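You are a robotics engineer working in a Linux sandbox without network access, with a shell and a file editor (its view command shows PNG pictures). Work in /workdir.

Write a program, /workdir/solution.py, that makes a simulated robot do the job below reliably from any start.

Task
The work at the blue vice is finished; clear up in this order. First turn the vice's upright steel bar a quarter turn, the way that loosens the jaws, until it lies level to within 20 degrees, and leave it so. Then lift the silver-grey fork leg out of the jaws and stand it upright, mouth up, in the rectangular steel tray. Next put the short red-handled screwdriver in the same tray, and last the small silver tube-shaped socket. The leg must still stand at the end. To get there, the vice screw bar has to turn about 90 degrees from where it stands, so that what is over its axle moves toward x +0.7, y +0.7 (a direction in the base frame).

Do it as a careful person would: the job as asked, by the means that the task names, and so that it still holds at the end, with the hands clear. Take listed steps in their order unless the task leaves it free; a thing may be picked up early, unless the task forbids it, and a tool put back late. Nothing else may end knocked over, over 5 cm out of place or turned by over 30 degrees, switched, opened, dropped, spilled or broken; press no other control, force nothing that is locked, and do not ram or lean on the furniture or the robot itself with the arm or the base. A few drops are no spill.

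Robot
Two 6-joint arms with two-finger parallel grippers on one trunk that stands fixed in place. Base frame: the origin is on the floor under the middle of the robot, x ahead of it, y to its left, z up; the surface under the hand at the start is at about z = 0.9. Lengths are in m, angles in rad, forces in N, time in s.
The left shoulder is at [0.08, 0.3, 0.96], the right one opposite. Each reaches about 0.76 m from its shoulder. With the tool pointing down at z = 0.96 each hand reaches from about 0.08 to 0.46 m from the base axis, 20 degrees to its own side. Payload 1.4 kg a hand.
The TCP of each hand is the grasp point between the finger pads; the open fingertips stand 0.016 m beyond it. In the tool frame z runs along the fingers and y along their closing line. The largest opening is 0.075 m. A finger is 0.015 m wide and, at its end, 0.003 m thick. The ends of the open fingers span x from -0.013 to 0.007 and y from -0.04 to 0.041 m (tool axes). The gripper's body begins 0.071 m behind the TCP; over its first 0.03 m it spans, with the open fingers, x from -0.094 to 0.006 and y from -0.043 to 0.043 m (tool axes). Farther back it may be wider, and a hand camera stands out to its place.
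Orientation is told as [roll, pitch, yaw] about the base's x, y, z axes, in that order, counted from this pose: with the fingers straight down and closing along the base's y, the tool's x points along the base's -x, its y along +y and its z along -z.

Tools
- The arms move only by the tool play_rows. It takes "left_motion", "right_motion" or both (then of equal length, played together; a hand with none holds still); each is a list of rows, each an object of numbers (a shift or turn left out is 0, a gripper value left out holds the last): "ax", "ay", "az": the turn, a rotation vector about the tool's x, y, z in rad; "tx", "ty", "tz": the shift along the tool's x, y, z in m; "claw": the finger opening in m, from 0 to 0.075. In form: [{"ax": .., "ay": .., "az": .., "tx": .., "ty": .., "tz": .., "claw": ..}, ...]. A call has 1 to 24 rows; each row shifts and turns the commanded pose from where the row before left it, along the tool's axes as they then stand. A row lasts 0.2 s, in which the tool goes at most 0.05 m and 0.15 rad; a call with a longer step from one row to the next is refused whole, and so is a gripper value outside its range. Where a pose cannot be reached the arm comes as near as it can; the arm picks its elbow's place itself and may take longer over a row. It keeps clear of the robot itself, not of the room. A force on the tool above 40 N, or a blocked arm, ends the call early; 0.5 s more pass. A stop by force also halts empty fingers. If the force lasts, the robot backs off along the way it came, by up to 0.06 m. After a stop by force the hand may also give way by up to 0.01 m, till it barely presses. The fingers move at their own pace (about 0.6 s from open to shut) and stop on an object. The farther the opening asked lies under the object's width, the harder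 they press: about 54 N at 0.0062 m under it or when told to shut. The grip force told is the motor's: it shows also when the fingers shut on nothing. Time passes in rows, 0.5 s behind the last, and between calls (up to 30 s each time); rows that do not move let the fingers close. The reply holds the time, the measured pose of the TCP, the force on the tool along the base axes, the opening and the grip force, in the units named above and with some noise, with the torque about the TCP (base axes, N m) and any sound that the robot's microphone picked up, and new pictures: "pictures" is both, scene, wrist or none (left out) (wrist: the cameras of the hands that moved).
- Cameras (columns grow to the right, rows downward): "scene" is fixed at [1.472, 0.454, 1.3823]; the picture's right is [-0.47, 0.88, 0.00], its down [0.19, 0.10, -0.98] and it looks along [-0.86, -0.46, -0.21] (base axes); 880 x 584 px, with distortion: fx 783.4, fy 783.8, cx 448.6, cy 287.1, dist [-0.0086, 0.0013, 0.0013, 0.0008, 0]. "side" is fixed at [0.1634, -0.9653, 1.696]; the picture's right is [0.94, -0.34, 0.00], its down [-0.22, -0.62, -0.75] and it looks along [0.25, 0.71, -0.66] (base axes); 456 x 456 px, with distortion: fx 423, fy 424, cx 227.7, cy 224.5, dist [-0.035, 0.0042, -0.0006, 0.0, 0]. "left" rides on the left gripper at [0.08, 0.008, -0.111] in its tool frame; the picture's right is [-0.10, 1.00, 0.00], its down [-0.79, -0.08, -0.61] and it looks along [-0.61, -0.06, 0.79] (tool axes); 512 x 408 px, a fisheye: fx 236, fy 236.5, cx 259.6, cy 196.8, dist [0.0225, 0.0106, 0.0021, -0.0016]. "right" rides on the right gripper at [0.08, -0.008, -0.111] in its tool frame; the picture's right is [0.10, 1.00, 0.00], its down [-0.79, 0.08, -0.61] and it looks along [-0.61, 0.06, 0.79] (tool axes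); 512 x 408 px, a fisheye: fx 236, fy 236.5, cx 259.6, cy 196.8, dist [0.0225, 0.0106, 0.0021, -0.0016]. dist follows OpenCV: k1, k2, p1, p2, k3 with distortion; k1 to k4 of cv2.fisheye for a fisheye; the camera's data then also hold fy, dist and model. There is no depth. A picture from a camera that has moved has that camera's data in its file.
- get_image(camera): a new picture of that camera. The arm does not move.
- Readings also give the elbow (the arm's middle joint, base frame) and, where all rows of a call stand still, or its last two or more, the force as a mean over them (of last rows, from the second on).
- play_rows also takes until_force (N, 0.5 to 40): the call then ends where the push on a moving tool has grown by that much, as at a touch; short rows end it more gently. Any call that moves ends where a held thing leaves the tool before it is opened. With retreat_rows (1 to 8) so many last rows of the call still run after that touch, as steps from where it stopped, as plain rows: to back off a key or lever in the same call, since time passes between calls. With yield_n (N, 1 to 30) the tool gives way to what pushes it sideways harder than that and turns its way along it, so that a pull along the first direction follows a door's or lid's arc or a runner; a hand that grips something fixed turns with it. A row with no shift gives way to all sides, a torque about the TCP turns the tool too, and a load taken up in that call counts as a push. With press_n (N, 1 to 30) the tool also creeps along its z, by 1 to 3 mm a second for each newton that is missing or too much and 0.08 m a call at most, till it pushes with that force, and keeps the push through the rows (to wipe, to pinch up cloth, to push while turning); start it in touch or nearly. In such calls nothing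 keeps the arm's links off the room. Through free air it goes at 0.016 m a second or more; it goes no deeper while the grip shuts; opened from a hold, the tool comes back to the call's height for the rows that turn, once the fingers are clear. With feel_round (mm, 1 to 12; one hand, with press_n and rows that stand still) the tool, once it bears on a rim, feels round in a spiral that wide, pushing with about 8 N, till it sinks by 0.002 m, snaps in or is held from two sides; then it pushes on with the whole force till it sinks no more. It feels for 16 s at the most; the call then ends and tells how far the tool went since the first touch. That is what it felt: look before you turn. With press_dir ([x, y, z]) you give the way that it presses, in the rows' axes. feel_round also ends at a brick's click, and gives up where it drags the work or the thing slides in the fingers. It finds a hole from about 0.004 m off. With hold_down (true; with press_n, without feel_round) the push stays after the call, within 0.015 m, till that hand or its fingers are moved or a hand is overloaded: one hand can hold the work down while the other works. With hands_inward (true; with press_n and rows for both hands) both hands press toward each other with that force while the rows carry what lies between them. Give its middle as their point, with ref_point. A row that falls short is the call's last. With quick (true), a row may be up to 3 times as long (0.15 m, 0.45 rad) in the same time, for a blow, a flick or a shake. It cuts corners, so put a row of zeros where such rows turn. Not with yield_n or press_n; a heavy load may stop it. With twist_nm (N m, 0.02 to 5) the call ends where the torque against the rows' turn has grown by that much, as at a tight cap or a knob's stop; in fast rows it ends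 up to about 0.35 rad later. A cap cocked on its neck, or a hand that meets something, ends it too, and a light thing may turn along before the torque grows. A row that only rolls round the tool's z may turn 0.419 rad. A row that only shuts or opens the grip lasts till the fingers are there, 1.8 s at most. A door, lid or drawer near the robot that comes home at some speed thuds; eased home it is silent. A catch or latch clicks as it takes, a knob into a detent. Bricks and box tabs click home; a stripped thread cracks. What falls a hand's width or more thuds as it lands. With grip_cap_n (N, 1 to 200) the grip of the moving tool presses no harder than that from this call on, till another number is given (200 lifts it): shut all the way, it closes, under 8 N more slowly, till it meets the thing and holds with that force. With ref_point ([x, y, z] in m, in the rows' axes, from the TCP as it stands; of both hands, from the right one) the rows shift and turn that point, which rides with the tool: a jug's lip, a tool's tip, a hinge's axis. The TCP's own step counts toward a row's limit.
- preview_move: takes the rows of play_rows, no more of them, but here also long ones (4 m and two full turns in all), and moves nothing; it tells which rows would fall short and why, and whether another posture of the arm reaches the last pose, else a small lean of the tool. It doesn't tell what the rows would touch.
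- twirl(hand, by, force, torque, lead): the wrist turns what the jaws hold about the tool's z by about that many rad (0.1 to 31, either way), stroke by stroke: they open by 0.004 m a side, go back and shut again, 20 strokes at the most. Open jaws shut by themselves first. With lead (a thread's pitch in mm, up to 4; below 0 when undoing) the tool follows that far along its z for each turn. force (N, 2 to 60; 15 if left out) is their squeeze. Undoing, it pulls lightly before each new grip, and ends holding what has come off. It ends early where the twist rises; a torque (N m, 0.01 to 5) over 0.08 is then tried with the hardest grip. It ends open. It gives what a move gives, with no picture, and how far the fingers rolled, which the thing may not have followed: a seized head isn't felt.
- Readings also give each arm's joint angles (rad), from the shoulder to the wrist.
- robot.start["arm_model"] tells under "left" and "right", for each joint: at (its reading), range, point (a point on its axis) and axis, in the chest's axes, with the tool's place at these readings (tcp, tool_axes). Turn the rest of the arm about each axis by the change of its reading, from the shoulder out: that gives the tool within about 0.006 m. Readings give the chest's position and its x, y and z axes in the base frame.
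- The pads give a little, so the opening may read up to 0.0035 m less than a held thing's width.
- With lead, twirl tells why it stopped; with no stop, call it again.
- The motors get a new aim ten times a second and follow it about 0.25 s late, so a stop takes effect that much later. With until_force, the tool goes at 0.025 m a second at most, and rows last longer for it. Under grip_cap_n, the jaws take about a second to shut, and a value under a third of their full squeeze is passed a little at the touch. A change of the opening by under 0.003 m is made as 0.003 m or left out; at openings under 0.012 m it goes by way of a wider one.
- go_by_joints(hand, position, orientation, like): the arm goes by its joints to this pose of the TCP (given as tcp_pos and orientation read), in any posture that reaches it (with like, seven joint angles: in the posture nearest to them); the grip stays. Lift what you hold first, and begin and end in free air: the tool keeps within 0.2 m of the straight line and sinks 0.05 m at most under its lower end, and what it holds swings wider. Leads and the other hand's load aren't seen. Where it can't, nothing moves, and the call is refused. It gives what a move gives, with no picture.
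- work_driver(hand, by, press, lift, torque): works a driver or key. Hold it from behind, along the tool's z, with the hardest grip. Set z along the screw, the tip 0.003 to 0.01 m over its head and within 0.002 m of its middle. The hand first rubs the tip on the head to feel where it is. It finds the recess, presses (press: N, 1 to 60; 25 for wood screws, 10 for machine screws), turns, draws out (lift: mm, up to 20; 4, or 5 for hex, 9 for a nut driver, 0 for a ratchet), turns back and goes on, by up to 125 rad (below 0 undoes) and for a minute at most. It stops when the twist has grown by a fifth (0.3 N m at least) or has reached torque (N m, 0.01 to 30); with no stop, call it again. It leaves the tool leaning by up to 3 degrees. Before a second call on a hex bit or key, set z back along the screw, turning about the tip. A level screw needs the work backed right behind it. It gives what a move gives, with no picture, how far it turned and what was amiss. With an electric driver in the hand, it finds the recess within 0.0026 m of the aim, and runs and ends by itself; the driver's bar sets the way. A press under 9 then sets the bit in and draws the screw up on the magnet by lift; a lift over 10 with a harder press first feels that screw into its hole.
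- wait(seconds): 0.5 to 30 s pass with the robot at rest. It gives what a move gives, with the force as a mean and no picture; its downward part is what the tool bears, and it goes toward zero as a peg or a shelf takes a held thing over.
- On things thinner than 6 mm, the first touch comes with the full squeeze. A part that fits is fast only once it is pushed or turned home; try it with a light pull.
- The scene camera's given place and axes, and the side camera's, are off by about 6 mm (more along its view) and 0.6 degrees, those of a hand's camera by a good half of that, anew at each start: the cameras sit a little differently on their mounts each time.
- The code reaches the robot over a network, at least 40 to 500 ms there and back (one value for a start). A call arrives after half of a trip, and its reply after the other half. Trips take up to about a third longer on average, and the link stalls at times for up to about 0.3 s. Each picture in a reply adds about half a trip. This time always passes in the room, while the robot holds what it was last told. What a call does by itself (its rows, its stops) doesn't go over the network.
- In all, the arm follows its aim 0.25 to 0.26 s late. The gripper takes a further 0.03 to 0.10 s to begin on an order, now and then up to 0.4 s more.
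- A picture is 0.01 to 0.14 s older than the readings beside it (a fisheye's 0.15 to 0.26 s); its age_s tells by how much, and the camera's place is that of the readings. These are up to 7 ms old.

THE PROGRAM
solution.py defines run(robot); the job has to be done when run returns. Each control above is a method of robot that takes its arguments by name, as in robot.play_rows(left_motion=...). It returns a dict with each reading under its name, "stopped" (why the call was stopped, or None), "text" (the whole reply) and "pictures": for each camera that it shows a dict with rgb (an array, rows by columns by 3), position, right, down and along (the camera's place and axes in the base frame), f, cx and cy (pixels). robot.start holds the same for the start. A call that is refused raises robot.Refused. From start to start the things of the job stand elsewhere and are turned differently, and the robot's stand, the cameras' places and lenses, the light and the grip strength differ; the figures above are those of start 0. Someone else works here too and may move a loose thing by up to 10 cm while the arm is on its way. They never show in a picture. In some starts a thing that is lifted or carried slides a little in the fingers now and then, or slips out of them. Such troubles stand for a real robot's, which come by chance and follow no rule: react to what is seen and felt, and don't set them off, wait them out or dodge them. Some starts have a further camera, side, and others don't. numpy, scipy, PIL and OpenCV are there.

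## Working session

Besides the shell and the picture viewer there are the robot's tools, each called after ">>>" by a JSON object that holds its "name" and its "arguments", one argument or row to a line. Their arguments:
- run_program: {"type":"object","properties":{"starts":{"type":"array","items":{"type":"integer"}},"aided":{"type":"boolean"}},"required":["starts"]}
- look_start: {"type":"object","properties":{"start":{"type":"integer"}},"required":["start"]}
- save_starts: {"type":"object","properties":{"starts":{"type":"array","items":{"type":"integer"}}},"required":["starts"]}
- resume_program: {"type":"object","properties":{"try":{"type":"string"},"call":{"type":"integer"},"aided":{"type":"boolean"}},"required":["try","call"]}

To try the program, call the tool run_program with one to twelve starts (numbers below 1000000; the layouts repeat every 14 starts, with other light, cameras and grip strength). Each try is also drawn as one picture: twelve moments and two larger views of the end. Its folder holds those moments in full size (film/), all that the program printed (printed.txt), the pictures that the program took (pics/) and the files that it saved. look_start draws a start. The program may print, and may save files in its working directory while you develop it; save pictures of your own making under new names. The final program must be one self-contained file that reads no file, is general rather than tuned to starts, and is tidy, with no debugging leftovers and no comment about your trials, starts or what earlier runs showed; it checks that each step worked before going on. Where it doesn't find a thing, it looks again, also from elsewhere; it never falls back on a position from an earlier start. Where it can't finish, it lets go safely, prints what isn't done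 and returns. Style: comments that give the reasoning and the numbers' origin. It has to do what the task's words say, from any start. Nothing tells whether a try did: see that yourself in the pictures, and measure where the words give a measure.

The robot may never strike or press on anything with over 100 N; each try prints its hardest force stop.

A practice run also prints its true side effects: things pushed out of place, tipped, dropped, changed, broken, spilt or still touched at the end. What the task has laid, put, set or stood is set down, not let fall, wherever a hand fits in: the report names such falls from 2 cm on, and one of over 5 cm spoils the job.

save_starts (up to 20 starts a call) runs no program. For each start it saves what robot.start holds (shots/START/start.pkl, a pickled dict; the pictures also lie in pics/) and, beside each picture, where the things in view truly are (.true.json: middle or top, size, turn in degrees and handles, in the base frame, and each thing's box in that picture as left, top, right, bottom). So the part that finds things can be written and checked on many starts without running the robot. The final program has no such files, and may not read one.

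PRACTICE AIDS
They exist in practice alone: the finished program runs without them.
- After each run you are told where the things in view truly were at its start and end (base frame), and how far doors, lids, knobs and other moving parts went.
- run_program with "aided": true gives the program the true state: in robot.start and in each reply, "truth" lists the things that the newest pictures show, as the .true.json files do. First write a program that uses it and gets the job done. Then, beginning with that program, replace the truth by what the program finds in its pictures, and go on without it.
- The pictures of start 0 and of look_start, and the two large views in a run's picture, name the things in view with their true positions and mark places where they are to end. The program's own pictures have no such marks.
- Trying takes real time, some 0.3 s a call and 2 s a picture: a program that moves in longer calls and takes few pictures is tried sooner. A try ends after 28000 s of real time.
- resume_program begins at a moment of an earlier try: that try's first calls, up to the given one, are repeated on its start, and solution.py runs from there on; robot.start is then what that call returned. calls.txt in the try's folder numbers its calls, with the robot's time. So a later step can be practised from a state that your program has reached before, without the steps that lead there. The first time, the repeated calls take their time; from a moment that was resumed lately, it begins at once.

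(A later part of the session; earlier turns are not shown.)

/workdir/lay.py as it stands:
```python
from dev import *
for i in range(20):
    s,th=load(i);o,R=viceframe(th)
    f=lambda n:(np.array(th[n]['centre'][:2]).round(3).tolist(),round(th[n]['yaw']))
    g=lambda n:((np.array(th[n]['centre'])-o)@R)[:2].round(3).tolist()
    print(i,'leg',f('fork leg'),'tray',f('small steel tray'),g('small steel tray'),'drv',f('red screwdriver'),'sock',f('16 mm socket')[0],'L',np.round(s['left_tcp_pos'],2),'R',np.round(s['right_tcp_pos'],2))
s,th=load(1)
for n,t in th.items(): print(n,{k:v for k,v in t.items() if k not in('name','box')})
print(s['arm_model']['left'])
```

```bash
cd /workdir && python lay.py; ls runs runs/004*; cat runs/004*/dbg.txt | cut -c1-260; cat replay.py; cat shots/0/pics/000_scene.true.json 2>/dev/null | head -c 2500; ls shots/0 shots/0/pics
```

```text
0 leg ([0.566, -0.114], -45) tray ([0.518, -0.366], 83) [0.144, -0.212] drv ([0.394, -0.617], -89) sock [0.31, -0.533] L [0.31 0.3  1.03] R [ 0.24 -0.46  1.03]
1 leg ([0.481, 0.27], 0) tray ([0.64, 0.041], 75) [0.159, -0.229] drv ([0.674, -0.192], -13) sock [0.62, -0.381] L [0.38 0.41 0.89] R [ 0.4  -0.3   0.88]
2 leg ([0.496, -0.114], -45) tray ([0.486, -0.392], 28) [0.19, -0.204] drv ([0.319, -0.563], -19) sock [0.163, -0.694] L [0.31 0.3  1.03] R [ 0.24 -0.46  1.03]
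3 leg ([0.531, 0.22], 0) tray ([0.683, -0.034], 172) [0.152, -0.254] drv ([0.694, -0.403], -67) sock [0.668, -0.238] L [0.3  0.3  0.89] R [ 0.4  -0.3   0.88]
4 leg ([0.481, 0.27], 0) tray ([0.662, 0.03], -107) [0.181, -0.24] drv ([0.557, -0.359], -50) sock [0.559, -0.233] L [0.38 0.41 0.89] R [ 0.4  -0.3   0.88]
5 leg ([0.481, 0.27], 0) tray ([0.611, 0.041], -80) [0.13, -0.229] drv ([0.605, -0.307], 165) sock [0.518, -0.316] L [0.38 0.41 0.89] R [ 0.4  -0.3   0.88]
6 leg ([0.481, 0.27], 0) tray ([0.625, 0.085], -81) [0.144, -0.185] drv ([0.623, -0.208], 136) sock [0.54, -0.272] L [0.38 0.41 0.89] R [ 0.4  -0.3   0.88]
7 leg ([0.481, 0.27], 0) tray ([0.624, 0.043], 73) [0.143, -0.227] drv ([0.642, -0.218], 140) sock [0.525, -0.402] L [0.38 0.41 0.89] R [ 0.4  -0.3   0.88]
8 leg ([0.531, 0.22], 0) tray ([0.683, 0.017], -86) [0.152, -0.203] drv ([0.716, -0.257], 5) sock [0.677, -0.415] L [0.3  0.3  0.88] R [ 0.4  -0.3   0.88]
9 leg ([0.431, 0.27], 0) tray ([0.55, 0.001], 93) [0.119, -0.269] drv ([0.629, -0.224], 33) sock [0.479, -0.231] L [0.38 0.41 0.89] R [ 0.3  -0.3   0.88]
10 leg ([0.431, 0.27], 0) tray ([0.555, 0.054], 5) [0.124, -0.216] drv ([0.639, -0.34], -46) sock [0.517, -0.183] L [0.38 0.41 0.89] R [ 0.4  -0.3   0.89]
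11 leg ([0.431, 0.27], 0) tray ([0.61, 0.065], 18) [0.179, -0.205] drv ([0.581, -0.223], -46) sock [0.574, -0.413] L [0.38 0.41 0.89] R [ 0.4  -0.3   0.89]
12 leg ([0.531, 0.27], 0) tray ([0.701, -0.038], 6) [0.17, -0.308] drv ([0.667, -0.275], 107) sock [0.649, -0.403] L [0.3  0.3  0.89] R [ 0.4  -0.3   0.88]
13 leg ([0.481, 0.27], 0) tray ([0.647, 0.049], 72) [0.166, -0.221] drv ([0.665, -0.255], 34) sock [0.553, -0.339] L [0.38 0.41 0.89] R [ 0.4  -0.3   0.88]
14 leg ([0.566, -0.114], -45) tray ([0.518, -0.366], 83) [0.144, -0.212] drv ([0.394, -0.617], -89) sock [0.31, -0.533] L [0.31 0.3  1.03] R [ 0.24 -0.46  1.03]
15 leg ([0.481, 0.27], 0) tray ([0.64, 0.041], 75) [0.159, -0.229] drv ([0.674, -0.192], -13) sock [0.62, -0.381] L [0.38 0.41 0.89] R [ 0.4  -0.3   0.88]
16 leg ([0.496, -0.114], -45) tray ([0.486, -0.392], 28) [0.19, -0.204] drv ([0.319, -0.563], -19) sock [0.163, -0.694] L [0.31 0.3  1.03] R [ 0.24 -0.46  1.03]
17 leg ([0.531, 0.22], 0) tray ([0.683, -0.034], 172) [0.152, -0.254] drv ([0.694, -0.403], -67) sock [0.668, -0.238] L [0.3  0.3  0.89] R [ 0.4  -0.3   0.88]
18 leg ([0.481, 0.27], 0) tray ([0.662, 0.03], -107) [0.181, -0.24] drv ([0.557, -0.359], -50) sock [0.559, -0.233] L [0.38 0.41 0.89] R [ 0.4  -0.3   0.88]
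19 leg ([0.481, 0.27], 0) tray ([0.611, 0.041], -80) [0.13, -0.229] drv ([0.605, -0.307], 165) sock [0.518, -0.316] L [0.38 0.41 0.89] R [ 0.4  -0.3   0.88]
vice screw bar {'centre': [0.389, 0.27, 0.946], 'handles': [[0.387, 0.27, 0.946]], 'moves': 'turns', 'axis': [-1.0, 0.0, 0.0], 'pivot': [0.405, 0.27, 0.946], 'now': 2250.0, 'shut_open': [0.0, 200.0]}
fork leg {'centre': [0.481, 0.27, 1.124], 'size': [0.049, 0.088, 0.324], 'yaw': 0.0, 'tilt': 0, 'foot_top_z': [0.962, 1.286]}
red screwdriver {'centre': [0.674, -0.192, 0.912], 'size': [0.11, 0.024, 0.024], 'yaw': -13.0, 'tilt': 0, 'foot_top_z': [0.9, 0.924]}
small steel tray {'centre': [0.64, 0.041, 0.916], 'size': [0.205, 0.281, 0.033], 'yaw': 75.0, 'tilt': 0, 'foot_top_z': [0.9, 0.933]}
16 mm socket {'centre': [0.62, -0.381, 0.916], 'size': [0.023, 0.023, 0.032], 'yaw': 118.0, 'tilt': 0, 'foot_top_z': [0.9, 0.932]}
vice jaw {'centre': [0.464, 0.27, 0.97], 'moves': 'slides', 'axis': [-1.0, 0.0, 0.0], 'now': 0.0375, 'shut_open': [0.0, 0.08]}
oil bottle cap {'centre': [0.46, 0.68, 0.935], 'size': [0.035, 0.034, 0.016], 'yaw': -20.0, 'tilt': 0, 'foot_top_z': [0.927, 0.943]}
fork oil bottle {'centre': [0.46, 0.68, 0.845], 'size': [0.07, 0.07, 0.19], 'yaw': -20.0, 'tilt': 0, 'foot_top_z': [0.75, 0.94]}
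new oil seal {'centre': [0.12, 0.63, 0.755], 'size': [0.036, 0.036, 0.01], 'yaw': 0.0, 'tilt': 0, 'foot_top_z': [0.75, 0.759]}
open grease tub {'centre': [0.58, 0.68, 0.768], 'size': [0.08, 0.08, 0.035], 'yaw': 0.0, 'tilt': 0, 'foot_top_z': [0.75, 0.785]}
dust seal {'centre': [0.12, 0.69, 0.756], 'size': [0.043, 0.043, 0.013], 'yaw': 0.0, 'tilt': 0, 'foot_top_z': [0.75, 0.763]}
fork cap bolt {'centre': [0.17, 0.745, 0.761], 'size': [0.027, 0.023, 0.022], 'yaw': 0.0, 'tilt': 0, 'foot_top_z': [0.75, 0.772]}
left workbench drawer {'centre': [0.695, -0.021, 0.778], 'handles': [[0.513, -0.021, 0.798]], 'moves': 'slides', 'axis': [-1.0, 0.0, 0.0], 'now': 0.0, 'shut_open': [0.0, 0.415]}
{'at': [-0.29723, 0.45204, 0.0, 1.64166, 1.03742, 1.56556, -0.29618], 'range': [[-2.58309, 3.01942], [-1.53589, 2.05949], [0.0, 0.0], [0.03491, 3.05433], [-1.53589, 1.53589], [0.03491, 3.10669], [-2.05949, 2.05949]], 'point': [[0.06, 0.3, -0.0409], [0.0791, 0.3058, 0.0], [0.0791, 0.3058, 0.0], [0.1894, 0.3396, 0.2375], [0.421, 0.4106, 0.1671], [0.4595, 0.4224, 0.0935], [0.4221, 0.4108, 0.0578]], 'axis': [[0.0, 0.0, -1.0], [-0.293, 0.9561, 0.0], [0.0, 0.0, 0.0], [-0.293, 0.9561, 0.0], [-0.293, 0.9561, 0.0], [0.9561, 0.2929, 0.0105], [-0.0116, 0.0019, 0.9999]], 'slides': [False, False, False, False, False, False, False], 'tcp': [0.3796, 0.4105, -0.0737], 'tool_axes': [[-0.9999, -0.0011, -0.0116], [-0.0011, 1.0, -0.002], [0.0116, -0.0019, -0.9999]]}
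runs:
002_start1
003_start0
003_start1
003_start12
003_start3
003_start6
003_start9
004_start9

runs/004_start9:
calls.txt
dbg.txt
film
film.png
pics
printed.txt
rec.pkl
solution.py
v008_left.jpg
v008_right.jpg
v008_scene.jpg
v008_side.jpg
v010_left.jpg
v029_left.jpg
v029_right.jpg
v029_scene.jpg
v029_side.jpg
  1 t2.5 l follow<move<get_ready<run n9 p [237.1 363.2 997.5] lag [ 2.1 -0.4  2.5] [ 0.3 -0.7 -0.1] F [-1.3 -0.1 -3.3] w 75.0/0 el 1.90   {"left joints allow a turn about the tool's z of": [1.92, -2.443]}
  2 t5.0 l follow<travel<get_ready<run n8 p [ 248.   301.8 1098.5] lag [ 1.8 -1.6  1.4] [-0.1 -0.6 -0.1] F [1.5 0.4 2.1] w 75.0/0 el 1.79   {"left joints allow a turn about the tool's z of": [2.269, -2.269]}
  3 t7.2 r follow<move<get_ready<run n7 p [ 249.3 -299.6  996.3] lag [ 0.5 -0.1  3.7] [-0.  -0.6 -0.1] F [-0.1 -1.6 -2.2] w 75.0/0 el 1.89   {"right joints allow a turn about the tool's z of": [2.269, -2.269]}
  4 t9.7 r follow<travel<get_ready<run n8 p [ 249.9 -299.4 1096.3] lag [-0.1 -0.4  3.6] [-0.  -0.8 -0. ] F [ 1.4 -1.8  0.4] w 75.0/0 el 1.80   {"right joints allow a turn about the tool's z of": [2.269, -2.269]}
      TRUTH bar (0.0,); leg (431, 270, 1124, 0.0, 0); screwdriver (629, -224, 912, 33.0, 0); tray (550, 1, 916, 93.0, 0); socket (479, -231, 916, -51.0, 0)
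  7 t11.7 l rest<take<look<g n1 p [ 247.8  301.7 1098.9] lag [ 2.  -1.5  1. ] [-0.  -0.5  0.1] F [ 0.4  0.8 -0.2] w 75.0/0 el 1.79 {'pictures': 'wrist'}  {"left joints allow a turn about the tool's z of": [2.269, -2.269]}
  8 t12.8 r rest<take<look<g n1 p [ 249.6 -299.6 1096.8] lag [ 0.2 -0.2  3.1] [ 0.  -0.7 -0.1] F [ 0.2 -1.  -1.5] w 75.0/0 el 1.80 {'pictures': 'wrist'}  {"right joints allow a turn about the tool's z of": [2.269, -2.269]}
      look scene 
      look side 
      look left 
      look right 
      EST 
      discover vice ['scene', 'side', 'left', 'right'] True vice [432. 271. 900.] y-0 t0.0; leg [ 432.  271. 1124.] y-0 t0.0
      discover tray ['scene', 'side', 'left', 'right'] True vice [430. 269. 900.] y-0 t0.1; leg [ 431.  269. 1124.] y-0 t0.1; tray [547.  -1. 916.] y93 t0.2
      discover screwdriver ['scene', 'side', 'left', 'right'] True vice [436. 269. 900.] y-0 t0.1; leg [ 436.  269. 1124.] y-0 t0.1; tray [553.  -1. 915.] y93 t0.2; scre [ 634. -225.  913.] y34 t0.0
      discover socket ['scene', 'side', 'left', 'right'] True vice [437. 271. 900.] y-0 t0.1; leg [ 437.  271. 1124.] y-0 t0.1; tray [554.   2. 915.] y93 t0.2; scre [ 635. -222.  913.] y34 t0.0; sock [ 485. -230.  916.] y0 t0.0
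  9 t30.5 l follow<travel<loosen_vice<run n6 p [ 307.6  240.2 1041.4] lag [ 0.  -0.2 -1.5] [-0.2 -0.3  0.4] F [0.7 2.8 1.5] w 75.0/0 el 2.23   {"left joints allow a turn about the tool's z of": [2.269, -1.92]}
 10 t31.6 l rest<take<look<g n1 p [ 307.6  240.2 1041.4] lag [ 0.  -0.2 -1.5] [-0.3 -0.4  0.4] F [1.5 0.  1.6] w 75.0/0 el 2.23 {'pictures': 'wrist'}  {"left joints allow a turn about the tool's z of": [2.269, -1.92]}
      look left vice 0.60/141 d2.6 | bar 0.70/76 d0.3 | leg* 0.49/37 d1.2 | tray 0.80/91 d1.5 | scre 0.59/58 d1.0 | sock 0.52/42 d0.5
      EST vice [436. 271. 900.] y-0 t0.1; leg [ 436.  271. 1123.] y-0 t0.1; tray [553.   2. 915.] y93 t0.2; scre [ 635. -222.  913.] y34 t0.0; sock [ 484. -230.  916.] y0 t0.0
 11 t33.5 l grip<loosen_vice<run<run n1 p [ 308.   240.2 1040.7] lag [-0.4 -0.2 -0.8] [-0.2 -0.1  0.1] F [ 0.  -0.6  1. ] w 0.0/37 el 2.23   {"left joints allow a turn about the tool's z of": [2.269, -1.92]}
 12 t35.5 l follow<move<loosen_vice<run n6 p [ 343.   235.  1012.5] lag [ 0.7  0.5 -3.3] [ 0.   0.1 -0.2] F [-1.8 -0.5  0.9] w 0.0/37 el 2.30   {"left joints allow a turn about the tool's z of": [2.269, -1.92]}
 13 t38.5 l follow<move<loosen_vice<run n11 p [ 344.3  263.7 1010.1] lag [0.  6.2 0.6] [ 1.3 -0.4  0.8] F [ 0.7 -2.5 -0.1] w 0.0/38 el 2.32   {"left joints allow a turn about the tool's z of": [2.094, -2.094]}
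      TRUTH bar (8.0,)
 15 t41.3 l follow<move<loosen_vice<run n8 p [ 343.5  277.4 1010.3] lag [ 1.2  6.9 -1.5] [ 1.1 -0.2  0.9] F [ 0.1 -3.7  0.1] w 0.0/37 el 2.32   {"left joints allow a turn about the tool's z of": [2.094, -2.269]}
      TRUTH bar (17.40000000000009,)
 17 t44.2 l follow<move<loosen_vice<run n8 p [ 343.5  289.6 1006.9] lag [ 1.4  8.7 -3.4] [ 1.2 -0.1  0.9] F [-0.9 -1.9  3.3] w 0.0/38 el 2.34   {"left joints allow a turn about the tool's z of": [2.094, -2.269]}
      TRUTH bar (29.199999999999818,); leg (430, 270, 1124, 0.0, 0)
 19 t47.3 l follow<move<loosen_vice<run n9 p [344.4 304.  999.6] lag [ 0.7  6.9 -4.9] [1.2 0.4 0.9] F [ 0.4 -1.9  3.2] w 0.0/38 el 2.37   {"left joints allow a turn about the tool's z of": [1.92, -2.269]}
      TRUTH bar (44.30000000000018,)
 21 t50.4 l follow<move<loosen_vice<run n9 p [345.2 310.2 994.6] lag [  0.   10.9 -11.9] [1.7 1.4 1.7] F [-3.4 -2.4  8.1] w 0.0/38 el 2.40   {"left joints allow a turn about the tool's z of": [1.92, -2.269]}
      TRUTH bar (51.0,)
 23 t53.8 l follow<move<loosen_vice<run n11 p [345.5 311.8 990.6] lag [ -0.1  16.3 -22.6] [3.1 2.9 3.3] F [-9.9 -3.6 12. ] w 0.0/38 el 2.44   {"left joints allow a turn about the tool's z of": [1.92, -2.443]}
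      TRUTH bar (52.09999999999991,)
 25 t57.1 l follow<move<loosen_vice<run n10 p [ 291.   324.  1049.9] lag [-1.  -0.9  2.6] [ 0.  -0.  -0.3] F [ 2.4 -1.4 -0.4] w 0.0/37 el 2.25   {"left joints allow a turn about the tool's z of": [1.92, -2.618]}
      TRUTH bar (53.09999999999991,)
 28 t59.0 l rest<take<look<g n1 p [ 291.   324.1 1050. ] lag [-1.  -1.   2.5] [ 0.  -0.  -0.3] F [ 0.8 -1.4 -1.1] w 0.0/37 el 2.24 {'pictures': 'wrist'}  {"left joints allow a turn about the tool's z of": [1.92, -2.618]}
 29 t60.2 r rest<take<look<g n1 p [ 250.  -299.  1097.9] lag [-0.2 -0.8  2. ] [ 0.  -0.4 -0.2] F [ 0.1  0.1 -0.9] w 75.0/0 el 1.80 {'pictures': 'wrist'}  {"right joints allow a turn about the tool's z of": [2.269, -2.269]}
      look scene vice 0.63/186 d0.6 | bar 0.83/23 d0.3 | leg 0.89/141 d1.5 | tray 0.89/87 d1.2 | scre 0.92/102 d0.5 | sock 0.89/73 d0.3
      look side vice 0.82/176 d0.5 | bar 0.99/69 d1.2 | leg 0.87/85 d0.6 | tray 0.98/122 d0.4 | scre 0.96/75 d0.4 | sock 0.78/50 d0.2
      look left vice* 0.48/138 d3.6 | bar 0.47/74 d2.6 | leg* 0.47/17 d0.2 | tray 0.60/80 d3.6 | scre* 0.46/50 d1.7 | sock* 0.51/35 d2.2
      look right vice 0.89/119 d0.8 | leg 0.82/56 d0.6 | tray 0.73/95 d0.5 | scre 0.98/47 d0.7 | sock 0.57/65 d1.2
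      EST vice [436. 270. 900.] y-0 t0.1; leg [ 436.  270. 1123.] y-0 t0.1; tray [554.   2. 915.] y93 t0.2; scre [ 635. -222.  913.] y34 t0.0; sock [ 484. -230.  916.] y0 t0.0
END cpu 18 vice [436. 270. 900.] y-0 t0.1; leg [ 436.  270. 1123.] y-0 t0.1; tray [554.   2. 915.] y93 t0.2; scre [ 635. -222.  913.] y34 t0.0; sock [ 484. -230.  916.] y0 t0.0
"""replay(run_dir, hook): feeds the recorded replies to the solution.py of that run (or the given source)."""
import pickle,cv2,os,sys,numpy as np
class Stop(BaseException): pass
def unpack(r):
    r=dict(r);r['pictures']={c:dict(p,rgb=cv2.imdecode(p['rgb'],1)) for c,p in r['pictures'].items()};return r
def replay(d,hook=None,src=None,until=None):
    rec=pickle.load(open(d+'/rec.pkl','rb'));code=open(src or d+'/solution.py').read();os.makedirs('/workdir/tmp/rp',exist_ok=True);os.chdir('/workdir/tmp/rp')
    for f in os.listdir('.'): os.remove(f)
    G={'__name__':'sol'};exec(compile(code,'sol','exec'),G)
    class R:
        Refused=type('Refused',(Exception,),{});start=unpack(rec[0][2]);i=0
        def __getattr__(s,name):
            def call(**kw):
                if hook: hook(G,G['_S']['job'],s.i,unpack(rec[s.i][2]))
                s.i+=1
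                if s.i>=len(rec) or s.i==until or rec[s.i][0]!=name: raise Stop
                return unpack(rec[s.i][2])
            return call
    try: G['run'](R())
    except Stop: pass
    os.chdir('/workdir');return G,G['_S']['job']
{"time_s": 0.0, "things": [{"name": "vice screw bar", "centre": [0.502, -0.049, 0.946], "handles": [[0.5, -0.048, 0.946]], "moves": "turns", "axis": [-0.71, 0.71, 0.0], "pivot": [0.513, -0.06, 0.946], "now": 2250.0, "shut_open": [0.0, 200.0], "box": [451, 359, 468, 464]}, {"name": "fork leg", "centre": [0.566, -0.114, 1.124], "size": [0.049, 0.088, 0.324], "yaw": -45.0, "tilt": 0, "foot_top_z": [0.962, 1.286], "box": [377, 182, 413, 413]}, {"name": "small steel tray", "top": [0.518, -0.366, 0.904], "size": [0.153, 0.229], "yaw": 83.0}, {"name": "red screwdriver", "centre": [0.394, -0.617, 0.912], "size": [0.11, 0.024, 0.024], "yaw": -89.0, "tilt": 0, "foot_top_z": [0.9, 0.924], "box": [200, 351, 250, 367]}, {"name": "small steel tray", "centre": [0.518, -0.366, 0.916], "size": [0.205, 0.281, 0.033], "yaw": 83.0, "tilt": 0, "foot_top_z": [0.9, 0.933], "box": [183, 358, 354, 438]}, {"name": "16 mm socket", "centre": [0.31, -0.533, 0.916], "size": [0.023, 0.023, 0.032], "yaw": -96.0, "tilt": 0, "foot_top_z": [0.9, 0.932], "box": [281, 341, 293, 360]}, {"name": "spare battery", "centre": [0.495, -0.707, 0.97], "size": [0.105, 0.066, 0.05], "yaw": -135.0, "tilt": 0, "foot_top_z": [0.945, 0.995], "box": [128, 314, 169, 355]}, {"name": "spare battery release key", "centre": [0.457, -0.745, 0.959], "moves": "turns", "axis": [0.71, -0.71, 0.0], "pivot": [0.458, -0.744, 0.969], "now": -0.0, "shut_open": [0.0, 12.0]}, {"name": "battery charger", "centre": [0.495, -0.707, 0.926], "size": [0.15, 0.12, 0.053], "yaw": -135.0, "tilt": 0, "foot_top_z":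 [0.9, 0.953], "box": [113, 335, 186, 383]}, {"name": "left workbench drawer", "centre": [0.512, -0.471, 0.778], "handles": [[0.383, -0.342, 0.798]], "moves": "slides", "axis": [-0.71, 0.71, 0.0], "now": 0.0, "shut_open": [0.0, 0.415]}, {"name": "new oil seal", "centre": [0.566, 0.396, 0.755], "size": [0.036, 0.036, 0.01], "yaw": -45.0, "tilt": 0, "foot_top_z": [0.75, 0.759]}, {"name": "new oil seal", "centre": [0.601, 0.361, 0.755], "size": [0.036, 0.036, 0.01], "yaw": -45.0, "tilt": 0, "foot_top_z": [0.75, 0.759]}, {"name": "dust seal", "centre": [0.608, 0.438, 0.756], "size": [0.043, 0.043, 0.013], "yaw": -45.0, "tilt": 0, "foot_top_z": [0.75, 0.763]}]}shots/0:
pics
start.pkl

shots/0/pics:
000_left.json
000_left.png
000_left.true.json
000_right.json
000_right.png
000_right.true.json
000_scene.json
000_scene.png
000_scene.true.json
000_side.json
000_side.png
000_side.true.json
```

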